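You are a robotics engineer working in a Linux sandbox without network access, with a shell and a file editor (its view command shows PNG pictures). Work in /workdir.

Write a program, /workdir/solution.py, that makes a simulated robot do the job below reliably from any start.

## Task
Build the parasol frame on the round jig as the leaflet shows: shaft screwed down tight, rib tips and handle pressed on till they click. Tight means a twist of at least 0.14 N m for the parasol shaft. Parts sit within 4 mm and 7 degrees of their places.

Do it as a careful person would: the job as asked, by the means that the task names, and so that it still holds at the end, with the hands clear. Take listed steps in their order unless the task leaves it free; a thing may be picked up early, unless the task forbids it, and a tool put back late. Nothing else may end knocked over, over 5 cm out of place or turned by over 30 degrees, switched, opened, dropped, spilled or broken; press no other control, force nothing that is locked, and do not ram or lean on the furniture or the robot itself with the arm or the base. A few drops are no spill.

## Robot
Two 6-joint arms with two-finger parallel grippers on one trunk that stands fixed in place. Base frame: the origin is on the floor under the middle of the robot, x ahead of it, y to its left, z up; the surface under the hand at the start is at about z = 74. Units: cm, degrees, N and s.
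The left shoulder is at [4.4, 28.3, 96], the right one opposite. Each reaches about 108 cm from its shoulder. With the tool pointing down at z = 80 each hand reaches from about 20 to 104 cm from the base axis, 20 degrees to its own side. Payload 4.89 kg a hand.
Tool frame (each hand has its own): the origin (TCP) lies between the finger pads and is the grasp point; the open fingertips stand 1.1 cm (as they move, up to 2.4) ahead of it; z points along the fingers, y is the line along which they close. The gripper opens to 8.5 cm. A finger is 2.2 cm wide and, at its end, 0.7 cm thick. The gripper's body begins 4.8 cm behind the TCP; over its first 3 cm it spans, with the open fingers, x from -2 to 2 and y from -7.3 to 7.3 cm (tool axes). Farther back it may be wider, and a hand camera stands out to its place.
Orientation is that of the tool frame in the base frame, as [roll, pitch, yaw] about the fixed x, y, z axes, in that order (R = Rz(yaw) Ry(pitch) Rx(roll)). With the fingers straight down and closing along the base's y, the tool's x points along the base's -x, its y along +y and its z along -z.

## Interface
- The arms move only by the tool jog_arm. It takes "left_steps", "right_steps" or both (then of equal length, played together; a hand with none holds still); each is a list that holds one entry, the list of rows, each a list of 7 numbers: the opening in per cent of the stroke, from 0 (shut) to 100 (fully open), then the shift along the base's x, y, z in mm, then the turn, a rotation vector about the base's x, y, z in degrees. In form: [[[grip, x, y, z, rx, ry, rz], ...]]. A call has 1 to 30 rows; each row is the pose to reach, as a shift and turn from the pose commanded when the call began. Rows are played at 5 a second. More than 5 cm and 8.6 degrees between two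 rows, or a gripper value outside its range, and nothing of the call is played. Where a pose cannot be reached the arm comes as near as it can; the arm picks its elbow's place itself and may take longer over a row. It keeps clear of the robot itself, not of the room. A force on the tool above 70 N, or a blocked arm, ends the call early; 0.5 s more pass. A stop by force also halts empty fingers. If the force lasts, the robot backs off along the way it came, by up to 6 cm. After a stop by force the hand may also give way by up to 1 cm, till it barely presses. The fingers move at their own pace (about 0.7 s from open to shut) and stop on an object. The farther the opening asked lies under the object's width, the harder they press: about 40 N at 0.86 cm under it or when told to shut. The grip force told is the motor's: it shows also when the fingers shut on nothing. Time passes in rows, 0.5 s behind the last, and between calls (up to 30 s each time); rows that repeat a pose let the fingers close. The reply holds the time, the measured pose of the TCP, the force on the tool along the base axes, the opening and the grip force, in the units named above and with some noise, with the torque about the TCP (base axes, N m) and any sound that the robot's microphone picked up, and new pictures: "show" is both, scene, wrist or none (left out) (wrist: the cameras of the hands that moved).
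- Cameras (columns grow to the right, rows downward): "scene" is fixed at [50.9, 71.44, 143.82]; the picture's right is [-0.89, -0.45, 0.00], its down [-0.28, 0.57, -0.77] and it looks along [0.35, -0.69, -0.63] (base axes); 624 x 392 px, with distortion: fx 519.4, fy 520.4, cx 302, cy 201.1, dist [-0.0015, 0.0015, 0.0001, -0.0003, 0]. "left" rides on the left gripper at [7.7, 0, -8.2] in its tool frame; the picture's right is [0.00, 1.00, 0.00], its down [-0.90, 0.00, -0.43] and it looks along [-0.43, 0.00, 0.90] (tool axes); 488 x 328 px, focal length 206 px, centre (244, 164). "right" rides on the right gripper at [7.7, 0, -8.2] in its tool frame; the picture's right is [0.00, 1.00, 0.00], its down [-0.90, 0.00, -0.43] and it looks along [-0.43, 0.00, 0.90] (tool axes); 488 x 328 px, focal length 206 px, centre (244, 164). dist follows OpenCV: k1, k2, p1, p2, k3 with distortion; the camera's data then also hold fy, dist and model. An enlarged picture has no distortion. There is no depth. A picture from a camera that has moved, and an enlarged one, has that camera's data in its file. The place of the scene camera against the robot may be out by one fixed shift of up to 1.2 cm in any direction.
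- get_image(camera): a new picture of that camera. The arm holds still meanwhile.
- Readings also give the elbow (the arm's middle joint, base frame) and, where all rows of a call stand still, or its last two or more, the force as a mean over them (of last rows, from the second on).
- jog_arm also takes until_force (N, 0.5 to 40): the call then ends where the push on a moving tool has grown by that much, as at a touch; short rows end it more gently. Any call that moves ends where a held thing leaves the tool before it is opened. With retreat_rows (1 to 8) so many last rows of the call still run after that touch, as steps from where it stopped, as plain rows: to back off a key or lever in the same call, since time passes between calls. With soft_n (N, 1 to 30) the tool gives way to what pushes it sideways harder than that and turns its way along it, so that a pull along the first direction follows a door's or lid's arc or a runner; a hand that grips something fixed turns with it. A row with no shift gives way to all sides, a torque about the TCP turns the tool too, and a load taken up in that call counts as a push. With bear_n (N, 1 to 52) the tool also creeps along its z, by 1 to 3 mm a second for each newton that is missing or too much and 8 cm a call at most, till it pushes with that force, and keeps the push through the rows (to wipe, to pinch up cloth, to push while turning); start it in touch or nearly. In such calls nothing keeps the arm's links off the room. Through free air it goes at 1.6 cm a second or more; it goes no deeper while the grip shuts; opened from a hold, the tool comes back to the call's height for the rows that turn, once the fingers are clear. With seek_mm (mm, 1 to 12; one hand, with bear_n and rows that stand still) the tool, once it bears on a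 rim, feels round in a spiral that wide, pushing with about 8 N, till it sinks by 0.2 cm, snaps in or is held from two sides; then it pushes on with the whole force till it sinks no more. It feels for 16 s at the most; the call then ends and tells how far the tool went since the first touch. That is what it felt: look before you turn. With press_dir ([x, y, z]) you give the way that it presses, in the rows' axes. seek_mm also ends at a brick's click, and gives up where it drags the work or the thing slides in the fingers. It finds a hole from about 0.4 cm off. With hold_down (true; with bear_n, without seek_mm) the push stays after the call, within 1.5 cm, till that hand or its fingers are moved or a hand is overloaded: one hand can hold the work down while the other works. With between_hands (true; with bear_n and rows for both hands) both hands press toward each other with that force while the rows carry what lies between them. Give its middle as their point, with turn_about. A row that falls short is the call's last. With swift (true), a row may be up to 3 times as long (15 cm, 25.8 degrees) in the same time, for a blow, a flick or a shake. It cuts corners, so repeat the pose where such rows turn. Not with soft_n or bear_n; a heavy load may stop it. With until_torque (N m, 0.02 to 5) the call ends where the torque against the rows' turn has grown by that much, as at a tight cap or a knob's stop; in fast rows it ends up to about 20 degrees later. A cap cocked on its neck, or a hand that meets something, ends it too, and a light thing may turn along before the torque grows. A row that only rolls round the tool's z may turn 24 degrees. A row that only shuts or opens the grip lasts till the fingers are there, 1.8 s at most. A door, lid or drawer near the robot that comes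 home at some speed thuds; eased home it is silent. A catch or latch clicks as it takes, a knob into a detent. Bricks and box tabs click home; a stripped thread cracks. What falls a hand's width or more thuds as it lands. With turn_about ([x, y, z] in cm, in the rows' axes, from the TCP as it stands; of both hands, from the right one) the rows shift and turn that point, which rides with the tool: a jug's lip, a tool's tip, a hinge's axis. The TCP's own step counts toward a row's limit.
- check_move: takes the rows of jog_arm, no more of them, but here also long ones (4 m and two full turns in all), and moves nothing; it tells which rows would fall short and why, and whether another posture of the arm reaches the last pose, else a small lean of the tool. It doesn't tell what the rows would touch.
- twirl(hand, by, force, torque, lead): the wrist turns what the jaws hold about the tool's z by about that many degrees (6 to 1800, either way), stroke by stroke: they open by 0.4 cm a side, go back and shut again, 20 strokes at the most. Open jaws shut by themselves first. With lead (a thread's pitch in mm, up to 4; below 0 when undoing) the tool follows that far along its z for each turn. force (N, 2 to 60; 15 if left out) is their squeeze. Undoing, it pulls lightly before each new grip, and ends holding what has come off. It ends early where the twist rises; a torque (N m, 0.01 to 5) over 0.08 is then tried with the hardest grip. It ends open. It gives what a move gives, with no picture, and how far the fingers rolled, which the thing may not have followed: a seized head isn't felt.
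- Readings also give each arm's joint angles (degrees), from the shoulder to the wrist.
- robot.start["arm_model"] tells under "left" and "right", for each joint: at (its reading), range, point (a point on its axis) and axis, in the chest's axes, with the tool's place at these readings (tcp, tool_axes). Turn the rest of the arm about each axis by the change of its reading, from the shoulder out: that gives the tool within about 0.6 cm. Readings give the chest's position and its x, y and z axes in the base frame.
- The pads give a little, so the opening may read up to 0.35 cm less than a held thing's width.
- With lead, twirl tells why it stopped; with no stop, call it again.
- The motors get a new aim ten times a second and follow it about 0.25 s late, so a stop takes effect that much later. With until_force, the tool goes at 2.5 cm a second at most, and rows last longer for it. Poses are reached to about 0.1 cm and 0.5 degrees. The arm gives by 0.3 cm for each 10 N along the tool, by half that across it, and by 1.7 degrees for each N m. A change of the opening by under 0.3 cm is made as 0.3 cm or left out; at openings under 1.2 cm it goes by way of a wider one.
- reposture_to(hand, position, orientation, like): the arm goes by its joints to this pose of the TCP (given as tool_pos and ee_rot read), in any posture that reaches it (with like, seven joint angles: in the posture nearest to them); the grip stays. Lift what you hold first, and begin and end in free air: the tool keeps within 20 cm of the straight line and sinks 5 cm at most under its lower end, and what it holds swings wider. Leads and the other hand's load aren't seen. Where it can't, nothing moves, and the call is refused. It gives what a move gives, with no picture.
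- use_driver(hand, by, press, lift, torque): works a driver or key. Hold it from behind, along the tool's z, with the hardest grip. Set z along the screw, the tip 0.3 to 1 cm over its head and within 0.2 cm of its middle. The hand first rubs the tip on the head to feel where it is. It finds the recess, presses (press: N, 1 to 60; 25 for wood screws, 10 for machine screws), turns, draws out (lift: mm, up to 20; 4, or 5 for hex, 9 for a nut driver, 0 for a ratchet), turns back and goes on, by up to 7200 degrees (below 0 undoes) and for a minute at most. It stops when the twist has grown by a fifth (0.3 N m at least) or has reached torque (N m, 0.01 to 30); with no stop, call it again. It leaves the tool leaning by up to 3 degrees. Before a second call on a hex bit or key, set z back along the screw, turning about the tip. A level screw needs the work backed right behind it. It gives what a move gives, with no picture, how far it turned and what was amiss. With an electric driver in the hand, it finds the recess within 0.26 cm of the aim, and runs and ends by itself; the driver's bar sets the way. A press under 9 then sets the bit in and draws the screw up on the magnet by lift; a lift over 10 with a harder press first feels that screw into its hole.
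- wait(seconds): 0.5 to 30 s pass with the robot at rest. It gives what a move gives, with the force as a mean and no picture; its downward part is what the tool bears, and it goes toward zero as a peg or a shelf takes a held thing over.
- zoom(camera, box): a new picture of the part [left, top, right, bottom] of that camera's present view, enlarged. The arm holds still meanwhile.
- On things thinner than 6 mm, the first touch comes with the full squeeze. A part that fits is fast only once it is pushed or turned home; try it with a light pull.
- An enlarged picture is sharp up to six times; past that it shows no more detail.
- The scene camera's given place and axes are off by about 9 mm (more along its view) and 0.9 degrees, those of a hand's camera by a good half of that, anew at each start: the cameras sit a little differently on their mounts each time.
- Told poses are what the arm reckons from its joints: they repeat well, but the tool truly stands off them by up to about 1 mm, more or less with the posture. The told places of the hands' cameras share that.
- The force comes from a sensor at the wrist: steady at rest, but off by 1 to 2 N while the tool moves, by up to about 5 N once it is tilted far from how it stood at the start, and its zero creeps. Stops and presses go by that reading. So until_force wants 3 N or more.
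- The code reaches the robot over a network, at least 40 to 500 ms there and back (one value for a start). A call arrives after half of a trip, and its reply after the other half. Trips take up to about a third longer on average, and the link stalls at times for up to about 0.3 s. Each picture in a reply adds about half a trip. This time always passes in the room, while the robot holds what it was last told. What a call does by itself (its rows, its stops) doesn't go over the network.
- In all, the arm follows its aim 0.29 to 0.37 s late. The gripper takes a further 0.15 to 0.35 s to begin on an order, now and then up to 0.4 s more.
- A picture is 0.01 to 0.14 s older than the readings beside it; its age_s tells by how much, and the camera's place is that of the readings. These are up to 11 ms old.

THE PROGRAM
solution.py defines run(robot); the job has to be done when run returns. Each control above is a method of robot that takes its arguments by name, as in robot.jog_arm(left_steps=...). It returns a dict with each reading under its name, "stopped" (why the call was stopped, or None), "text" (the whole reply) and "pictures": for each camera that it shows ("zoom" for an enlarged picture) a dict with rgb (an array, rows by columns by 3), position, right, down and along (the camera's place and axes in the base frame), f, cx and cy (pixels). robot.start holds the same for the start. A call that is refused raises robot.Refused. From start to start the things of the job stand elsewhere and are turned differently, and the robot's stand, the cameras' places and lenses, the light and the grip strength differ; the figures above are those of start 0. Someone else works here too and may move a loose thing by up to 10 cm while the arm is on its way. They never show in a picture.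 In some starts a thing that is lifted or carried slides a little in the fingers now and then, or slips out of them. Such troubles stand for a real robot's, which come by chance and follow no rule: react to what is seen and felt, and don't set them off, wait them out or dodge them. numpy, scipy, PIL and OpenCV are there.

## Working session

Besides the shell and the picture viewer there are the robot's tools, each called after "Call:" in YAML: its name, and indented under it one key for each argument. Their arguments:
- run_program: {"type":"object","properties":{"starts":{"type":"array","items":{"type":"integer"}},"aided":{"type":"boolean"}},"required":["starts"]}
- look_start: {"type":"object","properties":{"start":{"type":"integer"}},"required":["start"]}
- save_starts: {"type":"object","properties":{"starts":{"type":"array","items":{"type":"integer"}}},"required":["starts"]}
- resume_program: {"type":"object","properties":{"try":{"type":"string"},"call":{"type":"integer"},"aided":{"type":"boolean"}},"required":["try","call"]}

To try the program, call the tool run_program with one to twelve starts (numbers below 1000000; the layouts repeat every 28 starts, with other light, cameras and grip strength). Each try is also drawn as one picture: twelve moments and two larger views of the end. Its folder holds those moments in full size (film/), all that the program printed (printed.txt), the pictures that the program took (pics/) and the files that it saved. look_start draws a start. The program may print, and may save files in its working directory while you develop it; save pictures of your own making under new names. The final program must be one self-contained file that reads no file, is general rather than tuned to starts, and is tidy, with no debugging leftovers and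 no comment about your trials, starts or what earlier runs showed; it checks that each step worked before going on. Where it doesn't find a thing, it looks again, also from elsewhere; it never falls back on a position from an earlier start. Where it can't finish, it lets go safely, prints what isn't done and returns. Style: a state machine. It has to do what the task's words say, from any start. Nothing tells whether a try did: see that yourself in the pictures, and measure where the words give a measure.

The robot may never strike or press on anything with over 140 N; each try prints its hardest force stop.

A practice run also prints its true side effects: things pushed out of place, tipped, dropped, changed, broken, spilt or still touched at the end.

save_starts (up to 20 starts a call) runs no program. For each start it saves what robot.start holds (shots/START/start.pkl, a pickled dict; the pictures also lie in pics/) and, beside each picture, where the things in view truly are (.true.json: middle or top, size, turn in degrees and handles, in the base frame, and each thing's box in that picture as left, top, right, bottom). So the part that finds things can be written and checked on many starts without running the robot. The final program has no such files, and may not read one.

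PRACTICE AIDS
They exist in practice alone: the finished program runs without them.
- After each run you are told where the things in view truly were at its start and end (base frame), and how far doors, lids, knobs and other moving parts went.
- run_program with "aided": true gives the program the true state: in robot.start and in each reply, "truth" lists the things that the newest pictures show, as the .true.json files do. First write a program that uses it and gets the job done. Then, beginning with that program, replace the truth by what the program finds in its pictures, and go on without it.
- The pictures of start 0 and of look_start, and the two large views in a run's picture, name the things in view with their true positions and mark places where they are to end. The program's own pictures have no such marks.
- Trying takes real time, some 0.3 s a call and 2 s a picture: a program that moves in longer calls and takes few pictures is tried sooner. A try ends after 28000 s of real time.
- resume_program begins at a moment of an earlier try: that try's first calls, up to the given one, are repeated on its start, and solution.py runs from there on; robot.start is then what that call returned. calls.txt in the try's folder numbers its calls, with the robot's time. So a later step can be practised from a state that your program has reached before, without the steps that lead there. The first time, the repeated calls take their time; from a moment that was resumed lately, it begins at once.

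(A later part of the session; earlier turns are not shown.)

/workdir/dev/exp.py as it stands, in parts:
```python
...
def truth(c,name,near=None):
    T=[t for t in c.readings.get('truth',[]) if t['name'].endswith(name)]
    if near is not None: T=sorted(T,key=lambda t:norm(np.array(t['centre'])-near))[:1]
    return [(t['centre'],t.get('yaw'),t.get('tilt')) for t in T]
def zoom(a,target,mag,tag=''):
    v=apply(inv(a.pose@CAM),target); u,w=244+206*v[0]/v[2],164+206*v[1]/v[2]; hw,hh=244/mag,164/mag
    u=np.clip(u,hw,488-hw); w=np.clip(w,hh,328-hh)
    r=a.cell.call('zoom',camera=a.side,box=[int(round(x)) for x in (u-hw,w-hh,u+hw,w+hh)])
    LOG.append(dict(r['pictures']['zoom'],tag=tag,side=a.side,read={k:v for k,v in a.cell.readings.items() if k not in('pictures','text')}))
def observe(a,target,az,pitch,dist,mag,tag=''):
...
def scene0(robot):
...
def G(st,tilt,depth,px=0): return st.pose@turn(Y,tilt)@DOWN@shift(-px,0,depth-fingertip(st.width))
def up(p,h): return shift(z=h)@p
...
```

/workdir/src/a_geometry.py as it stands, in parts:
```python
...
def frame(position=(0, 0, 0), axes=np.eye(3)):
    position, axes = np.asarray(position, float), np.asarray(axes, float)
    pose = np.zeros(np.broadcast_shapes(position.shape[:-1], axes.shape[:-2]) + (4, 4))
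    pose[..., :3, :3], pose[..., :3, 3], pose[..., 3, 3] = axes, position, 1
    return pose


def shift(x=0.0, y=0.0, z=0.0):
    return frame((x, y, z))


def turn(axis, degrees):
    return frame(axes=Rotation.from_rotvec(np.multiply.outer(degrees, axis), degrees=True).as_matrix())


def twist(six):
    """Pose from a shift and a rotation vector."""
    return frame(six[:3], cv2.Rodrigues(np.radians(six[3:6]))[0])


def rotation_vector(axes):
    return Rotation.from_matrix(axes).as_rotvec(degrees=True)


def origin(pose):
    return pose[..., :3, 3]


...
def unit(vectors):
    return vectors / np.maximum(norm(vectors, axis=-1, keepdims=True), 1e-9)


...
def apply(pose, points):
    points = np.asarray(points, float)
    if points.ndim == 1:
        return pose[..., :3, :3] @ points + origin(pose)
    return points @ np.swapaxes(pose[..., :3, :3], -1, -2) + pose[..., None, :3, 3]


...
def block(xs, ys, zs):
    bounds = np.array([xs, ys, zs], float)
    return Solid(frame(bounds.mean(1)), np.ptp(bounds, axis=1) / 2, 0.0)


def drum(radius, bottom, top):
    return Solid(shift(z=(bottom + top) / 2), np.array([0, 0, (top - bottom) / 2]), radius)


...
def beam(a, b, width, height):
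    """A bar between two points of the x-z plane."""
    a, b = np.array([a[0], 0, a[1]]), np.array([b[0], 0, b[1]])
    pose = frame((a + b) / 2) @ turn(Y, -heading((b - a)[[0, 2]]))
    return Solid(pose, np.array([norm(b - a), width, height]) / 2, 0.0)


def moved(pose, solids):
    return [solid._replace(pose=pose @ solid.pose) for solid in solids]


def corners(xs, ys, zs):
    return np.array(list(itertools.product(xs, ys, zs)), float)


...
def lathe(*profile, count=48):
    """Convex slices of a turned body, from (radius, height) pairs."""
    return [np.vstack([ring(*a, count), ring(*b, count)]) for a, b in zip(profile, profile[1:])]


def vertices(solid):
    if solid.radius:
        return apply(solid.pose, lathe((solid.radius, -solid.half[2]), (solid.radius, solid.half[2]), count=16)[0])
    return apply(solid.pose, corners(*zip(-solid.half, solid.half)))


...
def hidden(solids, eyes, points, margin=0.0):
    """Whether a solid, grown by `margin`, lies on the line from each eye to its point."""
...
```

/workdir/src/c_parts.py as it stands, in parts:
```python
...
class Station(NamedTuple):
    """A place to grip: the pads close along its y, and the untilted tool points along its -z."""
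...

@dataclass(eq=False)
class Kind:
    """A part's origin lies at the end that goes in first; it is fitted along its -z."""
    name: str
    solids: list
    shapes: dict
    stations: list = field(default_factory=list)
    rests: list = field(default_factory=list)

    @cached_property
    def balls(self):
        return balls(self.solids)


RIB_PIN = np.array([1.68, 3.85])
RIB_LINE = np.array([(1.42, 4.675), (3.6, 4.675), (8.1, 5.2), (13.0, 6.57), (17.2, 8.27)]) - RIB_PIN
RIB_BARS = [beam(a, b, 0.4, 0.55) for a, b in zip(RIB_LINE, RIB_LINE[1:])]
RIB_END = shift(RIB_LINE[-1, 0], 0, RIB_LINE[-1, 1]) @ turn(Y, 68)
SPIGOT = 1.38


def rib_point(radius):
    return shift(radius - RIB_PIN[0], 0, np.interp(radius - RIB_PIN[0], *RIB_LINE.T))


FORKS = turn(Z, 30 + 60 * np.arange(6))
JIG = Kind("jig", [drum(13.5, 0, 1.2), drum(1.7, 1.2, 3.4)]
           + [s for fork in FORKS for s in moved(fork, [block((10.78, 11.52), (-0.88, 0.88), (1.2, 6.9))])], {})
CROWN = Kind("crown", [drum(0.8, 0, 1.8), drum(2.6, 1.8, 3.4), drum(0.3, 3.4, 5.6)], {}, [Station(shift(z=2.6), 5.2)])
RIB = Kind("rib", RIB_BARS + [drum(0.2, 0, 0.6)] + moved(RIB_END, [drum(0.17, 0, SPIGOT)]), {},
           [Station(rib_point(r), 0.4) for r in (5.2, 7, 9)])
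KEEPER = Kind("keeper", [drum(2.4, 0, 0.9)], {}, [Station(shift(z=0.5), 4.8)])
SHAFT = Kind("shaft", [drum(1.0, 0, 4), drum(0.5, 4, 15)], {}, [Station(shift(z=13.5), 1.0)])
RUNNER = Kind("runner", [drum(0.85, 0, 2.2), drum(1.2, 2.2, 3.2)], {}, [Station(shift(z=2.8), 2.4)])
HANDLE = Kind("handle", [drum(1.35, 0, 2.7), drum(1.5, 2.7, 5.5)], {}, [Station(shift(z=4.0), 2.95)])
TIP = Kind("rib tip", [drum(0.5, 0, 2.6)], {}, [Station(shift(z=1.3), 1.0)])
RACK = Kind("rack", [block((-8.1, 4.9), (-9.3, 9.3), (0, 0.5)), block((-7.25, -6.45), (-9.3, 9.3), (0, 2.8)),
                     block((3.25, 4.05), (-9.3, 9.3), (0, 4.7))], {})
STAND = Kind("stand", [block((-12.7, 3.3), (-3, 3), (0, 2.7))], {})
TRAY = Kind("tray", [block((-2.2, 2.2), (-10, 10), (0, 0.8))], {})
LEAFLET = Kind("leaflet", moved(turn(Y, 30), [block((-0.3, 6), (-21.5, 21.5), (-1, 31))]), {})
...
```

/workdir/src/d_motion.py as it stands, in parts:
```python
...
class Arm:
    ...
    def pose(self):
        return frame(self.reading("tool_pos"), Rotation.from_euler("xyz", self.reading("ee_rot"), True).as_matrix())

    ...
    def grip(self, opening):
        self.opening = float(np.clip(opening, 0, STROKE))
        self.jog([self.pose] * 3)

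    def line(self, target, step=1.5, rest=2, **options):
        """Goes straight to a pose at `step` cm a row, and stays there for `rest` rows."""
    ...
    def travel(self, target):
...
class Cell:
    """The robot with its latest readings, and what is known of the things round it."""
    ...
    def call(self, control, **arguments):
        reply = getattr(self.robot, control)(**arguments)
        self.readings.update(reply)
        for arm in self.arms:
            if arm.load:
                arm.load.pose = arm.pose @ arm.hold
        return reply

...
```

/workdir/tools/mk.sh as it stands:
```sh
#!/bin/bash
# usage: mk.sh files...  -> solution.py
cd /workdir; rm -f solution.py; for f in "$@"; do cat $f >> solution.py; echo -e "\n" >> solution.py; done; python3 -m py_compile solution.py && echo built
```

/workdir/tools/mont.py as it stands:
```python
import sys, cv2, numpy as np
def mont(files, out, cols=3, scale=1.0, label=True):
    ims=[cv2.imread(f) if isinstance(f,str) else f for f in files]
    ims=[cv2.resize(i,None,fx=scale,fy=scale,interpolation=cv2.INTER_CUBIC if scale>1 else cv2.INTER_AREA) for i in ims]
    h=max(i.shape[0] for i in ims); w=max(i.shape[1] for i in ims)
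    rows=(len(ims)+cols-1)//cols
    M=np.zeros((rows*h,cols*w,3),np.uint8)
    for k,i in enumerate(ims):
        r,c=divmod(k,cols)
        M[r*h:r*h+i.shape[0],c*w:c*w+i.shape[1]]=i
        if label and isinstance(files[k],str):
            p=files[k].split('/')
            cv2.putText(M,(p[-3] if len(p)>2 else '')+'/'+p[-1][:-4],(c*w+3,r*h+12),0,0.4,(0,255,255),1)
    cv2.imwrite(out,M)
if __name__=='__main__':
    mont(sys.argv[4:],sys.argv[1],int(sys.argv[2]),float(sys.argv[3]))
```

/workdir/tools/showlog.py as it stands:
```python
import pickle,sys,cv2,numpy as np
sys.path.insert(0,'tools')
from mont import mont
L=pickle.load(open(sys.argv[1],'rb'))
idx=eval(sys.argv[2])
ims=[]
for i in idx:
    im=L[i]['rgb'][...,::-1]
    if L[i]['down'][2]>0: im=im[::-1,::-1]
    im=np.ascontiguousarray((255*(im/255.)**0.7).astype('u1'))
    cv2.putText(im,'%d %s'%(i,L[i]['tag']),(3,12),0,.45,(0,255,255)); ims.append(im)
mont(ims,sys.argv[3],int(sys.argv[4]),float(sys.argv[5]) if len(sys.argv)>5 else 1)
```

View /workdir/tmp/m.png

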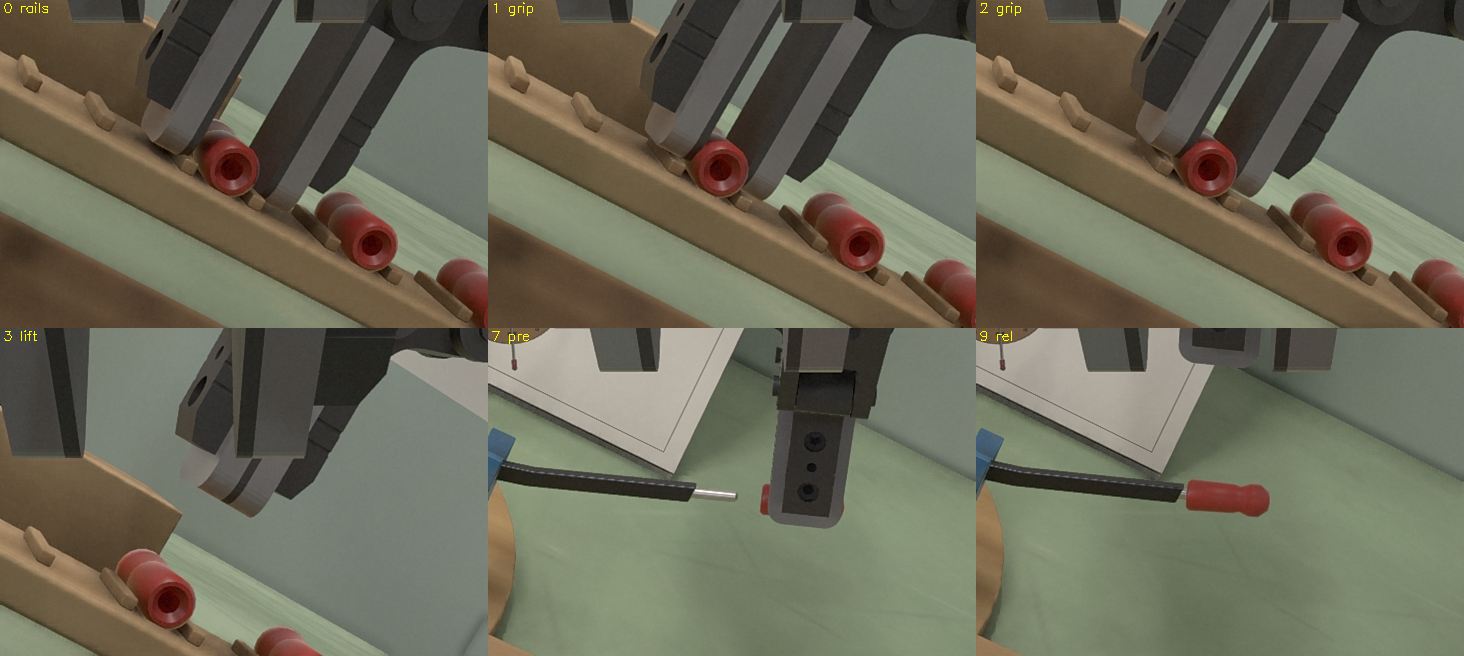

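```bash
cd /workdir && cat > dev/e6.py <<'E'
def main(robot):
    c,J=scene0(robot); R,L=c.right,c.left
    def s(tag):
        r=c.readings; print(tag,r['t'],'z',r['right_tool_pos'][2],'Fz',r['right_wrist_force'][2],'w',r['right_gripper_width'],r['right_grip_force'],'LEFT' if 'left the' in (r['stopped'] or '') else '',end=' | ')
    for w in (1.5,1.3,1.5,.7,0,1.6,.8,0,.9,1.9): R.grip(w); s('free%.1f'%w)
    print()
    def cycle(t,g,w,sq,tag,look=None,drop=None):
        P=t.pose@g; R.opening=w+.9; R.travel(up(P,3)); R.line(up(P,.4)); R.line(up(P,.35)); R.line(up(P,-.6),.06,until_force=3); s(tag+' touch')
        for x in sq: R.grip(x); s('grip%.1f'%x)
        P=R.pose; R.line(up(P,.8),.3); s('lift')
        if look is not None: observe(L,origin(t.pose)+.8*Z,look,88,22,6,tag)
        c.call('wait',seconds=15); s('wait')
        if look is not None: zoom(L,origin(t.pose)+.8*Z,6,tag)
        if drop is not None:
            R.line(up(P,3)); P=frame(drop)@P; t.pose=frame(drop)@t.pose; R.line(up(P,3.8)); R.line(up(P,.5))
        if R.width>.3: R.line(up(P,-.3),.08,until_force=3); s('down')
        R.grip(w+.9); R.line(up(P,3)); zoom(R,origin(t.pose),3,'after'); print(truth(c,'tip',origin(t.pose)))
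    side=lambda tilt,d=.25,px=0:G(Station(shift(z=1.3),1.),-90+tilt,d,px)
    cycle(c.tips[0],side(0),1,[.8],'A20',0)
    cycle(c.tips[1],side(0),1,[.5],'A28')
    cycle(c.tips[2],side(8,.1),1,[.8],'Atilt')
    end=G(Station(shift(z=1.3)@turn(Y,-90)@turn(Z,-90),2.6),0,.45)
    cycle(c.tips[0],end,2.6,[2.3],'END',None,(-1,6,-.8))
    t=c.tips[0]
    cycle(t,side(0,.5),1,[.8,0],'T40',0)
    cycle(t,side(15,.25),1,[.8],'T15')
    cycle(t,side(-30,.3,.6),1,[.8],'T-30')
    cycle(t,side(-45,.3,.8),1,[.8,.4],'T-45')
E
sed -i 's/cycle(c.tips\[0\],end,2.6,\[2.3\],.END.,None,(-1,6,-.8))/cycle(c.tips[0],end,2.6,[2.3],"END",None,(-1,5.5,-.8))/' dev/e6.py; tools/mk.sh src/[a-e]_*.py dev/exp.py dev/e6.py
```

```text
built
```

Call:
run_program:
  starts: [0]
  aided: true

```text
start 0: the program crashed; ended at 282 s after 104 calls; force stops 0; side effects: none; picture: runs/014_start0/film.png
truly, at the start (base frame, cm): red crown middle [67.4, -12.4, 76.8], turned -132.0 degrees; parasol rib middle [82.2, 34.0, 78.2], turned -19.0 degrees; parasol rib middle [81.2, 31.0, 78.2], turned -19.0 degrees; parasol rib middle [80.2, 28.1, 78.2], turned -19.0 degrees; parasol rib middle [79.2, 25.2, 78.2], turned -19.0 degrees; parasol rib middle [78.2, 22.2, 78.2], turned -19.0 degrees; parasol rib middle [77.2, 19.3, 78.2], turned -19.0 degrees; keeper disc middle [97.6, -43.8, 74.4], turned -157.0 degrees; red runner middle [94.3, -7.9, 75.6], turned 33.0 degrees; red rib tip middle [67.8, -24.3, 75.2], turned -87.0 degrees; red rib tip middle [67.9, -27.4, 75.2], turned -87.0 degrees; red rib tip middle [68.1, -30.5, 75.2], turned -87.0 degrees; red rib tip middle [68.3, -33.6, 75.2], turned -87.0 degrees; red rib tip middle [68.4, -36.7, 75.2], turned -87.0 degrees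; red rib tip middle [68.6, -39.8, 75.2], turned -87.0 degrees; parasol shaft middle [75.8, -25.2, 81.9], turned -91.0 degrees
truly, at the end (base frame, cm): red crown middle [66.9, -2.7, 76.5], turned -135.0 degrees; parasol rib middle [82.2, 34.0, 78.2], turned -19.0 degrees; parasol rib middle [81.2, 31.0, 78.2], turned -19.0 degrees; parasol rib middle [80.2, 28.1, 78.2], turned -19.0 degrees; parasol rib middle [79.2, 25.2, 78.2], turned -19.0 degrees; parasol rib middle [78.2, 22.2, 78.2], turned -19.0 degrees; parasol rib middle [77.2, 19.3, 78.2], turned -19.0 degrees; keeper disc middle [97.6, -43.8, 74.4], turned -157.0 degrees; red runner middle [94.3, -7.9, 75.6], turned 33.0 degrees; red rib tip middle [66.9, -18.8, 74.5], turned 93.0 degrees; red rib tip middle [68.1, -27.0, 75.2], turned -88.0 degrees; red rib tip middle [68.1, -31.2, 75.5], turned 11.0 degrees; red rib tip middle [68.4, -33.4, 75.2], turned -86.0 degrees; red rib tip middle [68.7, -36.4, 75.2], turned -86.0 degrees; red rib tip middle [68.6, -39.6, 75.2], turned -92.0 degrees; parasol shaft middle [75.8, -25.2, 81.9], turned -91.0 degrees
7.2 z 77.19 Fz 0.6 w 1.91 0.0  | grip0.5 68.9 z 77.22 Fz 1.3 w 1.67 39.9  | lift 70.6 z 77.97 Fz -1.5 w 1.67 39.8  | wait 86.1 z 77.99 Fz -0.6 w 1.03 19.7  | down 88.7 z 77.47 Fz 0.6 w 1.03 19.9  | [([67.9, -27.4, 75.2], -87.0, 90)]
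Atilt touch 100.2 z 78.28 Fz 3.9 w 1.85 0.1  | grip0.8 101.9 z 78.3 Fz 3.4 w 0.73 0.6  | lift 103.7 z 79.02 Fz -0.8 w 0.73 0.1  | wait 119.2 z 79.01 Fz -0.7 w 0.73 0.2  | down 122.1 z 78.35 Fz 0.3 w 0.73 0.2  | [([67.9, -31.3, 75.5], 12.0, 80)]
END touch 137.2 z 77.07 Fz 0.6 w 3.52 0.0  | grip2.3 139.3 z 77.17 Fz 2.4 w 2.55 19.2  | lift 141.0 z 77.86 Fz -0.3 w 2.55 19.3  | wait 156.5 z 77.86 Fz 0.0 w 2.55 19.7  | down 164.4 z 76.38 Fz 0.2 w 2.55 18.9  | [([66.9, -18.5, 74.5], 93.0, 90)]
T40 touch 179.4 z 76.43 Fz 0.8 w 1.91 0.0  | grip0.8 181.3 z 76.45 Fz 0.5 w 1.03 22.7  | grip0.0 182.6 z 76.45 Fz 0.7 w 1.03 39.3  | lift 184.3 z 77.23 Fz -0.7 w 1.03 39.6  | wait 202.2 z 77.23 Fz -0.5 w 1.03 39.3  | down 205.6 z 76.4 Fz 0.5 w 1.03 39.8  | [([66.9, -18.7, 74.5], 93.0, 90)]
T15 touch 218.5 z 76.62 Fz 0.0 w 1.91 0.1  | grip0.8 220.4 z 76.62 Fz -0.6 w 1.03 22.2  | lift 222.2 z 77.4 Fz -0.3 w 1.03 22.1  | wait 237.7 z 77.39 Fz -0.3 w 1.03 22.1  | down 241.1 z 76.62 Fz 0.5 w 1.03 21.7  | [([66.9, -18.8, 74.5], 93.0, 90)]
T-30 touch 255.6 z 77.36 Fz 0.7 w 1.91 0.1  | grip0.8 257.3 z 77.43 Fz 0.2 w 0.88 0.1  | lift 259.0 z 78.31 Fz -0.3 w 0.88 0.0  | wait 274.6 z 78.31 Fz -0.5 w 0.88 0.1  | down 278.1 z 77.32 Fz 1.0 w 0.88 0.0  | [([66.9, -18.8, 74.5], 93.0, 90)]
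Traceback (most recent call last):
  File "solution.py", line 662, in run
    try: main(robot)
         ~~~~^^^^^^^
  File "solution.py", line 708, in main
    cycle(t,side(-45,.3,.8),1,[.8,.4],'T-45')
    ~~~~~^^^^^^^^^^^^^^^^^^^^^^^^^^^^^^^^^^^^
  File "solution.py", line 688, in cycle
    P=t.pose@g; R.opening=w+.9; R.travel(up(P,3)); R.line(up(P,.4)); R.line(up(P,.35)); R.line(up(P,-.6),.06,until_force=3); s(tag+' touch')
                                ~~~~~~~~^^^^^^^^^
  File "solution.py", line 494, in travel
    for posture in self.route(goal):
                   ~~~~~~~~~~^^^^^^
  File "solution.py", line 450, in route
    raise Trouble(f"no room for the {self.side} arm where it has to go")
<run_path>.Trouble: no room for the right arm where it has to go
```

```bash
cd /workdir && head -3 runs/014_start0/printed.txt; python3 - <<'E'
import pickle
for i,l in enumerate(pickle.load(open('/workdir/runs/014_start0/log.pkl','rb'))): print(i,l['tag'],l['read']['t'],[(t['centre'],t['tilt']) for t in l['read']['truth'] if 'crown' in t['name']])
E
python3 tools/showlog.py runs/014_start0/log.pkl "[0,1,2,3,4,6]" tmp/m.png 3
```

```text
free1.5 2.1 z 101.63 Fz -0.1 w 1.47 0.1  | free1.3 3.4 z 101.63 Fz 0.0 w 1.17 0.0  | free1.5 4.7 z 101.62 Fz 0.0 w 1.47 0.1  | free0.7 6.2 z 101.63 Fz -0.3 w 0.77 0.0  | free0.0 7.7 z 101.62 Fz -0.2 w 0.0 32.3  | free1.6 9.4 z 101.62 Fz 0.0 w 1.61 0.1  | free0.8 11.2 z 101.62 Fz 0.3 w 0.79 0.0  | free0.0 12.7 z 101.63 Fz 0.0 w 0.0 32.4  | free0.9 14.4 z 101.63 Fz -0.2 w 0.99 0.1  | free1.9 16.1 z 101.62 Fz 0.0 w 1.87 0.1  | 
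A20 touch 25.6 z 77.19 Fz 0.8 w 1.87 0.1  | grip0.8 27.5 z 77.23 Fz 1.4 w 1.67 31.3  | lift 29.2 z 78.01 Fz -0.5 w 0.88 19.7  | wait 51.5 z 78.01 Fz -0.6 w 0.88 19.5  | down 53.3 z 77.77 Fz -0.1 w 0.88 18.9  | [([67.7, -24.2, 75.2], -88.0, 90)]
A28 touch 67.2 z 77.19 Fz 0.6 w 1.91 0.0  | grip0.5 68.9 z 77.22 Fz 1.3 w 1.67 39.9  | lift 70.6 z 77.97 Fz -1.5 w 1.67 39.8  | wait 86.1 z 77.99 Fz -0.6 w 1.03 19.7  | down 88.7 z 77.47 Fz 0.6 w 1.03 19.9  | [([67.9, -27.4, 75.2], -87.0, 90)]
0 A20 35.8 [([67.4, -12.4, 76.8], 0)]
1 A20 51.5 [([67.4, -12.4, 76.8], 0)]
2 after 56.5 [([67.4, -12.4, 76.8], 0)]
3 after 91.9 [([67.4, -12.4, 76.8], 0)]
4 after 125.3 [([67.4, -12.4, 76.8], 0)]
5 after 167.6 [([67.4, -12.4, 76.8], 0)]
6 T40 186.5 [([66.9, -2.7, 76.5], 42)]
7 T40 202.2 [([66.9, -2.7, 76.5], 42)]
8 after 209.1 [([66.9, -2.7, 76.5], 42)]
9 after 244.5 [([66.9, -2.7, 76.5], 42)]
10 after 281.5 [([66.9, -2.7, 76.5], 42)]
```

View /workdir/tmp/m.png

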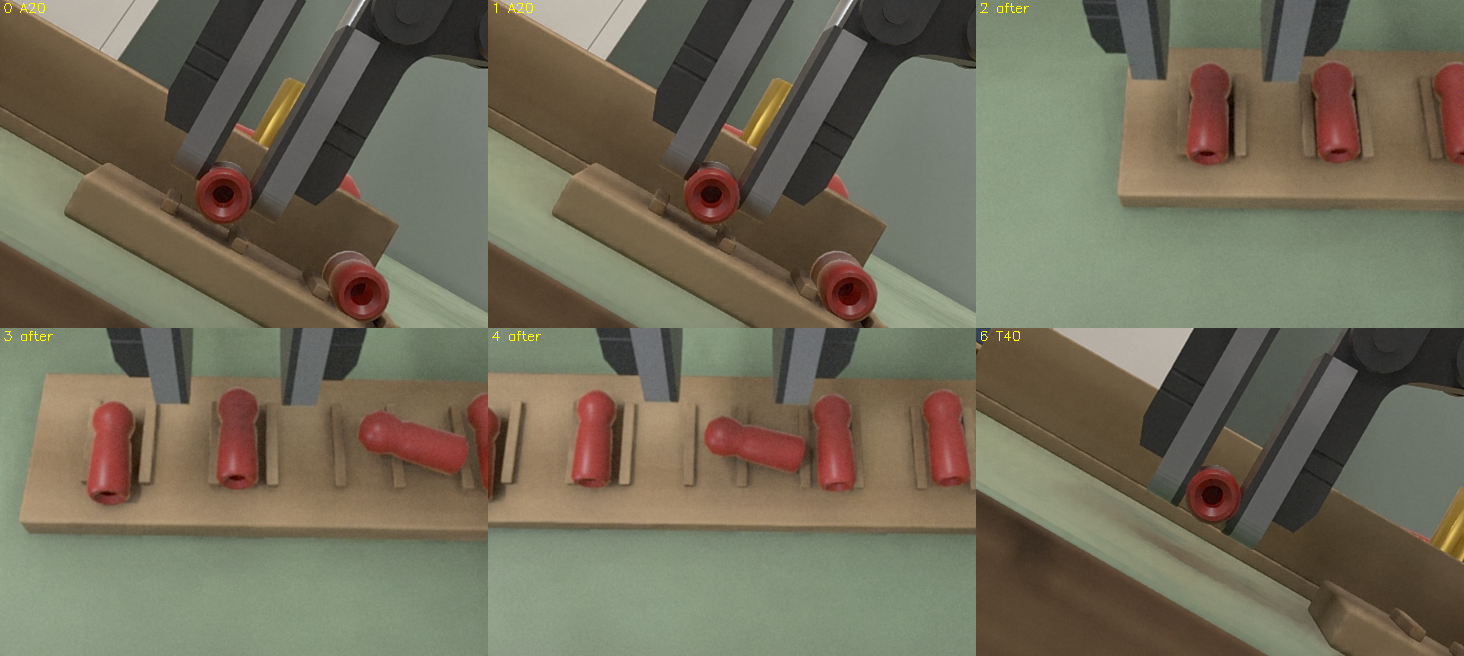

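View /workdir/runs/014_start0/film.png

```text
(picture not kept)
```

```bash
cd /workdir && cat > tmp/col.py <<'E'
import numpy as np,pickle,cv2
np.set_printoptions(precision=2,suppress=True,linewidth=200)
def at(p,P):
    v=np.array(P)-p['position']; u=p['cx']+p['f']*(v@p['right'])/(v@p['along']); w=p['cy']+p['f']*(v@p['down'])/(v@p['along'])
    if 3<u<484 and 3<w<324: return np.median(p['rgb'][int(w)-2:int(w)+3,int(u)-2:int(u)+3].reshape(-1,3),0)
L=pickle.load(open('runs/004_start0/log.pkl','rb'))
for side in('right','left'):
    print(side,[(at(l,(75,-15,74)),at(l,(80,-2,75.2))) for l in L if l['side']==side][:8])
for s in range(14):
    r=pickle.load(open(f'shots/{s}/start.pkl','rb')); o=[]
    for c in('left','right'):
        im=cv2.blur(r['pictures'][c]['rgb'],(3,3)).reshape(-1,3).astype(float)
        g=im[(im[:,1]>im[:,0]*1.03)&(im[:,1]>im[:,2]*1.15)]; m=np.median(g,0)
        rd=im[(im[:,0]>2*im[:,1])&(im[:,0]>60)]; rd=np.median(rd,0) if len(rd) else np.zeros(3)+1
        o.append(f'{m[1]:.0f} {m[[0,2]]/m[1]} red {rd[1:]/rd[0]}')
    print(s,*o,sep='   ')
E
python3 tmp/col.py; python3 tools/mont.py tmp/m.png 5 0.62 shots/{0,1,2,3,4,5,6,7,8,9,10,11,12,13}/pics/000_right.png shots/4/pics/000_left.png
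```

```text
right [(array([27., 26., 24.]), array([111.,  88.,  59.])), (None, array([114.,  91.,  61.])), (array([110.,  89.,  63.]), array([117.,  93.,  63.])), (None, array([123.,  99.,  68.])), (array([118.,  93.,  65.]), array([123., 100.,  70.])), (None, array([116.,  94.,  65.])), (array([131., 104.,  72.]), array([136., 110.,  76.])), (None, array([115.,  91.,  63.]))]
left [(array([139., 106.,  69.]), array([124.,  94.,  60.])), (None, array([108.,  82.,  51.])), (array([23., 14.,  7.]), array([113.,  86.,  56.])), (None, array([111.,  85.,  56.])), (array([24., 23., 19.]), array([92., 71., 45.])), (None, array([88., 67., 42.])), (array([134., 102.,  67.]), array([106.,  82.,  52.])), (None, array([90., 68., 43.]))]
0   107 [0.88 0.73] red [0.23 0.23]   102 [0.84 0.76] red [0.39 0.33]
1   140 [0.91 0.76] red [0.3  0.27]   127 [0.86 0.79] red [0.35 0.3 ]
2   156 [0.85 0.76] red [0.27 0.27]   110 [0.85 0.74] red [0.38 0.3 ]
3   124 [0.81 0.79] red [0.26 0.28]   92 [0.85 0.78] red [0.36 0.31]
4   101 [0.88 0.74] red [0.25 0.27]   116 [0.86 0.77] red [0.24 0.24]
5   113 [0.85 0.77] red [0.24 0.24]   113 [0.83 0.79] red [0.36 0.3 ]
6   116 [0.85 0.75] red [0.26 0.26]   116 [0.82 0.78] red [0.37 0.31]
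7   114 [0.85 0.75] red [0.25 0.23]   102 [0.89 0.77] red [0.38 0.3 ]
8   139 [0.81 0.85] red [0.28 0.33]   102 [0.84 0.84] red [0.37 0.34]
9   111 [0.86 0.77] red [0.26 0.26]   116 [0.83 0.77] red [0.39 0.32]
10   124 [0.89 0.77] red [0.31 0.27]   109 [0.87 0.78] red [0.23 0.24]
11   144 [0.8  0.81] red [0.3  0.27]   128 [0.81 0.8 ] red [0.36 0.29]
12   110 [0.85 0.79] red [0.29 0.27]   108 [0.87 0.79] red [0.36 0.3 ]
13   129 [0.9  0.75] red [0.27 0.25]   109 [0.93 0.72] red [0.35 0.25]
```

View /workdir/tmp/m.png

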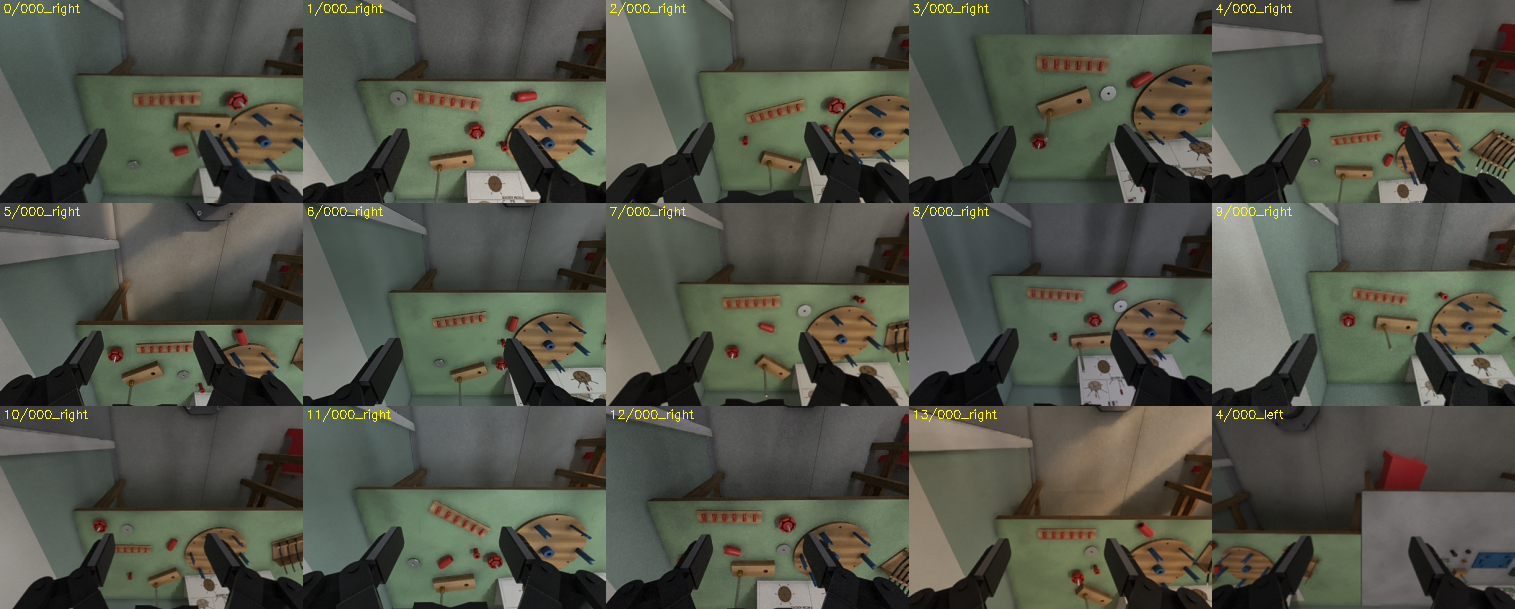

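```bash
cd /workdir && git init -q . 2>/dev/null; printf 'runs/\nshots/\ntmp/\npics/\nstart0/\n__pycache__/\n' > .gitignore
mv src/c_parts.py src/d_parts.py; mv src/d_motion.py src/f_motion.py; mv src/e_planning.py src/g_planning.py
cat > src/c_colours.py <<'E'
# ---------------------------------------------------------------- colours
# Each function tells, from 0 to 1, how well balanced (r, g, b) values fit a material.

TABLE_COLOUR = np.array([98.0, 115.0, 89.0])


def ramp(value, zero, one):
    return np.clip((value - zero) / (one - zero), 0, 1)


def red(r, g, b):
    return ramp(r / np.maximum(g, b), 1.2, 1.6) * ramp((r - g) / np.maximum(r - b, 1), 0.62, 0.8)


def blue(r, g, b):
    return ramp(b / r, 1.2, 1.6) * ramp(b / g, 1.0, 1.2)


def green(r, g, b):
    return ramp(g / r, 1.03, 1.11) * ramp(b / g, 0.91, 0.84)


def wood(r, g, b):
    return ramp(r / g, 1.03, 1.17) * ramp(b / g, 0.92, 0.82) * ramp(b / g, 0.35, 0.5) * (1 - red(r, g, b))


def brass(r, g, b):
    return ramp(b / g, 0.55, 0.42) * ramp(r / g, 1.7, 1.45) * ramp(g, 20, 35)


def steel(r, g, b):
    return ramp(b / g, 0.82, 0.9) * ramp(np.abs(r / g - 1), 0.2, 0.12) * ramp(g, 35, 55)


def paper(r, g, b):
    return ramp(r / g, 0.92, 0.98) * ramp(b / g, 0.8, 0.88) * ramp(g, 35, 55)


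def black(r, g, b):
    return ramp(g, 105, 75) * ramp(b / np.maximum(r, g), 0.8, 0.9) * ramp(b / r, 1.55, 1.3)


def likeness(material, colours):
    return material(*np.moveaxis(colours + 3, -1, 0))
E
cat > src/e_vision.py <<'E'
# ---------------------------------------------------------------- matching models to pictures


@dataclass
class Lens:
    """Corrections for one hand camera: of its pose, its focal length and its colours."""
    mount: np.ndarray = field(default_factory=frame)
    scale: float = 1.0
    gain: np.ndarray = field(default_factory=lambda: np.ones(3))


class View:
    """A picture, its camera, and the solids of the robot as it stood."""

    def __init__(self, picture, lens, robot):
        self.lens, self.robot, self.raw = lens, robot, picture["rgb"]
        axes = np.column_stack([picture[name] for name in ("right", "down", "along")])
        self.told = frame(picture["position"], Rotation.from_matrix(axes).as_matrix())
        self.told_focal, self.centre = picture["f"], np.array([picture["cx"], picture["cy"]]) - 0.5
        self.maps = {}

    @property
    def pose(self):
        return self.told @ self.lens.mount

    @property
    def focal(self):
        return self.told_focal * self.lens.scale

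    @cached_property
    def rgb(self):
        return cv2.GaussianBlur((self.raw * self.lens.gain).astype(np.float32), (0, 0), 0.6)

    @cached_property
    def open(self):
        """Mask of the pixels that do not show the robot."""
        mask = np.ones(self.raw.shape[:2], np.uint8)
        for solid in self.robot:
            points = vertices(solid)
            ahead = apply(inv(self.pose), points)[:, 2] > 1.5
            if ahead.mean() > 0.5:
                cv2.fillConvexPoly(mask, cv2.convexHull(self.pixels(points[ahead]).astype(np.int32)), 0)
        return mask

    def pixels(self, points):
        local = apply(inv(self.pose), points)
        return self.centre + self.focal * local[..., :2] / np.maximum(local[..., 2:], 0.5)

    def within(self, pixels):
        return ((pixels > 4) & (pixels < np.array(self.raw.shape[1::-1]) - 5)).all(-1)

    def shows(self, material, points):
        """Likeness to a material where points fall in the picture; NaN where they are out of view."""
        if material not in self.maps:
            values = np.where(self.open, likeness(material, self.rgb), np.nan)
            self.maps[material] = np.pad(values, 1, constant_values=np.nan)
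        values = self.maps[material]
        pixels = np.clip(self.pixels(points) + 1.5, 0, np.array(values.shape[::-1]) - 1).astype(int)
        return values[pixels[..., 1], pixels[..., 0]]


def outline(pieces, pose, view, count):
    """Points on the outline of convex pieces, and the unit directions in which the outline faces there."""
    pieces = [apply(pose, piece) for piece in pieces]
    hulls = []
    for piece in pieces:
        pixels = view.pixels(piece)
        order = cv2.convexHull(pixels.astype(np.float32), returnPoints=False)[:, 0]
        sides = np.roll(pixels[order], -1, 0) - pixels[order]
        hulls.append((piece[order], np.roll(piece[order], -1, 0), pixels[order], sides[:, ::-1] * [1, -1]))
    starts, ends, _, outward = map(np.concatenate, zip(*hulls))
    along = np.r_[0, np.cumsum(norm(outward, axis=1) + 1e-6)]
    samples = count * min(len(pieces), 3)
    places = np.interp((np.arange(samples) + 0.5) / samples * along[-1], along, np.arange(len(along)))
    side = places.astype(int)
    points = starts[side] + (places - side)[:, None] * (ends - starts)[side]
    outward = unit(outward[side])
    beyond = view.pixels(points) + 1.5 * outward
    free = np.all([(beyond @ normals.T > (normals * pixels).sum(1)).any(1) for _, _, pixels, normals in hulls], 0)
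    facing = unit(np.cross(points - origin(view.pose), (ends - starts)[side]))
    facing *= np.sign(((facing @ view.pose[:3, :2]) * outward).sum(1))[:, None]
    return points[free], facing[free]


def find_edges(view, material, points, facing, reach):
    """How far outward of each outline point the material ends, in cm; NaN where no such edge is within reach."""
    pixels = view.pixels(points)
    way = 100 * (view.pixels(points + 0.01 * facing) - pixels)
    step = max(0.5 / np.median(norm(way, axis=1)), reach / 30)
    count = int(np.ceil(reach / step))
    offsets = step * np.arange(-count - 6, count + 7)
    grid = (pixels[:, None] + offsets[:, None] * way[:, None]).astype(np.float32)
    colours = cv2.remap(view.rgb, grid[..., 0], grid[..., 1], cv2.INTER_LINEAR, borderMode=cv2.BORDER_REPLICATE)
    inside = likeness(material, colours)
    ending = inside[:, 2:-10] * (1 - inside[:, 10:-2])
    contrast = norm(colours[:, 8:-4] - colours[:, 4:-8], axis=2)
    best = (ending * (contrast + 10) * (1 - 0.5 * np.abs(offsets[6:-6]) / (count * step))).argmax(1)
    rows = np.arange(len(points))
    window = colours[rows[:, None], best[:, None] + np.arange(13)]
    inner, outer = window[:, :2].mean(1, keepdims=True), window[:, -2:].mean(1, keepdims=True)
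    share = ((window - outer) * (inner - outer)).sum(2) / (((inner - outer) ** 2).sum(2) + 1e-6)
    found = offsets[best] + step * (np.clip(share, -0.2, 1.2).sum(1) - 0.5)
    return np.where(ending[rows, best] > 0.4, found, np.nan)


@dataclass(eq=False)
class Guess:
    """A pose to be refined. `slack` is how far it may shift along and turn about the axes of `pivot`."""
    kind: Kind
    pose: np.ndarray
    slack: tuple
    pivot: np.ndarray = None
    around: list = field(default_factory=list)
    support: float = 0.0
    seen: float = 0.0

    def __post_init__(self):
        if self.pivot is None:
            self.pivot = frame(apply(self.pose, self.kind.middle))

    def edges(self, view, drift, reach):
        """Visible outline points, their directions and distances to edges, and the visible share of the outline."""
        found, total = [(np.zeros((0, 3)), np.zeros((0, 3)), np.zeros(0))], 1e-6
        eye = origin(view.pose)
        for material, pieces in self.kind.shapes.items():
            points, facing = outline(pieces, frame(drift) @ self.pose, view, self.kind.detail)
            total += len(points)
            toward = unit(eye - points)
            visible = view.within(view.pixels(points))
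            if visible.any():
                visible &= ~hidden(self.around, eye, points + 0.3 * toward)
                visible &= ~hidden(view.robot, eye - 4 * toward, points - (15 if material is black else 0) * toward, 0.05)
            if visible.any():
                points, facing = points[visible], facing[visible]
                found.append((points, facing, find_edges(view, material, points, facing, reach)))
        points, facing, offsets = map(np.concatenate, zip(*found))
        return points, facing, offsets, len(points) / total


def leverage(pivot, points, facing):
    """How far outline points move outward for each cm and degree of motion in the pivot's axes."""
    return np.hstack([facing @ pivot[:3, :3], np.radians(np.cross(points - origin(pivot), facing) @ pivot[:3, :3])])


def refine(guesses, views, reach, drift=0.05, lens=None):
    """Moves the guesses till their outlines meet the edges in the views, and rates how well they do.

    Each camera may stand off its told place by about `drift`. If a lens is given, it is corrected as well.
    """
    slack = np.r_[np.ravel([guess.slack for guess in guesses]), [drift] * 3 * len(views), [0.6] * 6, 0.01] + 1e-5
    state, first_view = np.zeros(len(slack)), 6 * len(guesses)
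    for span in np.geomspace(reach, min(reach, 0.15), 4 if reach > 0.3 else 2):
        blocks = []
        for (i, guess), (j, view) in itertools.product(enumerate(guesses), enumerate(views)):
            place = slice(first_view + 3 * j, first_view + 3 * j + 3)
            points, facing, offsets, seen = guess.edges(view, state[place], span)
            points, facing, found = points[offsets == offsets], facing[offsets == offsets], offsets[offsets == offsets]
            rows = np.zeros((len(found), len(slack)))
            rows[:, 6 * i:6 * i + 6], rows[:, place] = leverage(guess.pivot, points, facing), facing
            if lens:
                rows[:, -7:-1] = -leverage(view.pose, points, facing)
                rows[:, -1] = -(facing @ view.pose[:3, 2]) * apply(inv(view.pose), points)[:, 2]
            blur = norm(points - origin(view.pose), axis=1) / view.focal
            blocks.append((rows, found, blur, np.full(len(found), seen / max(len(offsets), 1)), np.full(len(found), i),
                           [(i, seen)]))
        rows, offsets, blur, shares, owners, seen = map(np.concatenate, zip(*blocks))
        step, noise = np.zeros(len(slack)), 0.025 + 0.4 * blur
        for spread in span / np.array([2, 3, 5, 8, 12]):
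            weights = 30 * shares / noise ** 2 / (1 + ((offsets - rows @ step) / np.maximum(spread, noise)) ** 2) ** 1.5
            step = np.linalg.solve(rows.T * weights @ rows + np.diag(slack ** -2.0),
                                   rows.T @ (weights * offsets) - state / slack ** 2)
        state += step
        met = np.abs(offsets - rows @ step) < 2.5 * noise
        for i, guess in enumerate(guesses):
            motion = guess.pivot @ twist(step[6 * i:6 * i + 6]) @ inv(guess.pivot)
            guess.pose, guess.pivot = motion @ guess.pose, motion @ guess.pivot
            guess.seen = seen[seen[:, 0] == i, 1].sum()
            guess.support = shares[met & (owners == i)].sum() / max(guess.seen, 0.12)
        if lens:
            lens.mount, lens.scale = lens.mount @ twist(step[-7:-1]), lens.scale * (1 + step[-1])
E
python3 - <<'E'
s=open('src/d_parts.py').read()
a=s.index("@dataclass(eq=False)\nclass Kind")
s=s[:a]+'''@dataclass(eq=False)
class Kind:
    """Solids for keeping clear, and convex pieces by material for seeing.

    A part's origin lies at the end that goes in first, and it is fitted along its -z.
    """
    name: str
    solids: list
    shapes: dict
    stations: list = field(default_factory=list)
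    detail: int = 90

    @cached_property
    def balls(self):
        return balls(self.solids)

    @cached_property
    def middle(self):
        return (self.balls[:, :3].min(0) + self.balls[:, :3].max(0)) / 2


RIB_PIN = np.array([1.68, 3.85])
RIB_LINE = np.array([(1.42, 4.675), (3.6, 4.675), (8.1, 5.2), (13.0, 6.57), (17.2, 8.27)]) - RIB_PIN
RIB_BARS = [beam(a, b, 0.4, 0.55) for a, b in zip(RIB_LINE, RIB_LINE[1:])]
RIB_END = shift(RIB_LINE[-1, 0], 0, RIB_LINE[-1, 1]) @ turn(Y, 68)
SPIGOT = 1.38


def rib_point(radius):
    return shift(radius - RIB_PIN[0], 0, np.interp(radius - RIB_PIN[0], *RIB_LINE.T))


FORKS = turn(Z, 30 + 60 * np.arange(6))
FORK_SPAN = (10.78, 11.52)
FORK_PIECES = [corners(FORK_SPAN, (-0.88, 0.88), (1.2, 5.6))] + [
    np.vstack([corners(FORK_SPAN, (0.25 * s, 0.88 * s), (5.6, 6.25)), corners(FORK_SPAN, (0.62 * s, 0.88 * s), [6.9])])
    for s in (-1, 1)]
JIG = Kind("jig", [drum(13.5, 0, 1.2), drum(1.7, 1.2, 3.4)]
           + [s for fork in FORKS for s in moved(fork, [block(FORK_SPAN, (-0.88, 0.88), (1.2, 6.9))])],
           {blue: lathe((1.7, 1.2), (1.7, 3.4)) + [apply(fork, piece) for fork in FORKS for piece in FORK_PIECES],
            wood: lathe((13.5, 0), (13.5, 1.2), count=120)}, detail=200)
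CROWN = Kind("crown", [drum(0.8, 0, 1.8), drum(2.6, 1.8, 3.4), drum(0.3, 3.4, 5.6)], {}, [Station(shift(z=2.6), 5.2)])
'''+s[s.index('RIB = Kind("rib"'):]
open('src/d_parts.py','w').write(s)
E
cat > dev/off.py <<'E'
import glob,pickle,sys,time
for f in sorted(glob.glob('/workdir/src/*.py')): exec(compile(open(f).read(),f,'exec'))
sys.path.insert(0,'/workdir/tools')
from mont import mont
np.set_printoptions(precision=3,suppress=True,linewidth=200)
def logview(l,lenses):
    class Rb: start=l['read']
    c=Cell(Rb); v=View(l,lenses[l['side']],c.left.solids+c.right.solids); v.tag=l['tag']; v.side=l['side']; return v
def show(v,gs,s=2,reach=.2,crop=False):
    im=cv2.resize((255*np.clip(v.rgb[...,::-1]/230,0,1)**.8).astype('u1'),None,fx=s,fy=s,interpolation=cv2.INTER_CUBIC); A=[]
    for g in gs:
        P,F,O,_=g.edges(v,np.zeros(3),reach); A.append(v.pixels(P)) if len(P) else 0
        for p,f,o in zip(P,F,O):
            cv2.circle(im,tuple(np.round((v.pixels(p)+.5)*s-.5).astype(int).tolist()),1 if s>1 else 0,(0,255,255) if o==o else (255,0,255),-1)
            if o==o and s>1: cv2.circle(im,tuple(np.round((v.pixels(p+o*f)+.5)*s-.5).astype(int).tolist()),0,(255,255,0))
    if v.pose[2,1]>0: im=im[::-1,::-1].copy()
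    return im
def six(M): return np.r_[origin(M),rotation_vector(M[:3,:3])]
E
cat > tmp/c1.py <<'E'
exec(open('/workdir/dev/off.py').read())
L=pickle.load(open('runs/004_start0/log.pkl','rb')); out={}
for side in('right','left'):
  for name,sel in(('high full',lambda l,i:i%2==0 and l['read'][side+'_tool_pos'][2]>92),('all full',lambda l,i:i%2==0),('all',lambda l,i:True)):
    lens=Lens(); vs=[logview(l,{side:lens}) for i,l in enumerate(L) if l['side']==side and sel(l,i)]
    g=Guess(JIG,shift(82,0.5,74),(2,2,1,0,0,5)); t=time.time()
    refine([g],vs,1.2,lens=lens); refine([g],vs,.3,lens=lens)
    print(side,name,len(vs),six(g.pose)[[0,1,2,5]],six(lens.mount),round(lens.scale,4),round(g.support,2),round(time.time()-t,1))
  out[side]=lens
  mont([show(vs[i],[g]) for i in(4,5,24,25)],'tmp/m.png',2,.75)
pickle.dump({k:(l.mount,l.scale) for k,l in out.items()},open('tmp/lens0.pkl','wb'))
E
python3 tmp/c1.py
```

```text
right high full 16 [82.193  1.007 73.974  0.01 ] [ 0.036 -0.267 -0.247 -0.416 -0.723 -0.702] 1.0032 0.76 0.8
right all full 24 [82.185  1.    73.992  0.026] [ 0.054 -0.273 -0.158 -0.435 -0.75  -0.714] 1.0002 0.79 1.2
right all 48 [82.189  1.002 73.998  0.01 ] [ 0.061 -0.287 -0.12  -0.456 -0.765 -0.696] 0.9985 0.79 2.0
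left high full 19 [82.23   1.029 73.997  0.066] [-0.211 -0.008  0.107 -0.311  0.311 -0.008] 1.0007 0.81 0.8
left all full 24 [82.231  1.027 73.998  0.05 ] [-0.201 -0.005  0.133 -0.307  0.298  0.013] 0.9999 0.81 1.2
left all 48 [82.233  1.028 74.007  0.045] [-0.195 -0.005  0.154 -0.308  0.287  0.019] 0.999 0.81 2.0
```

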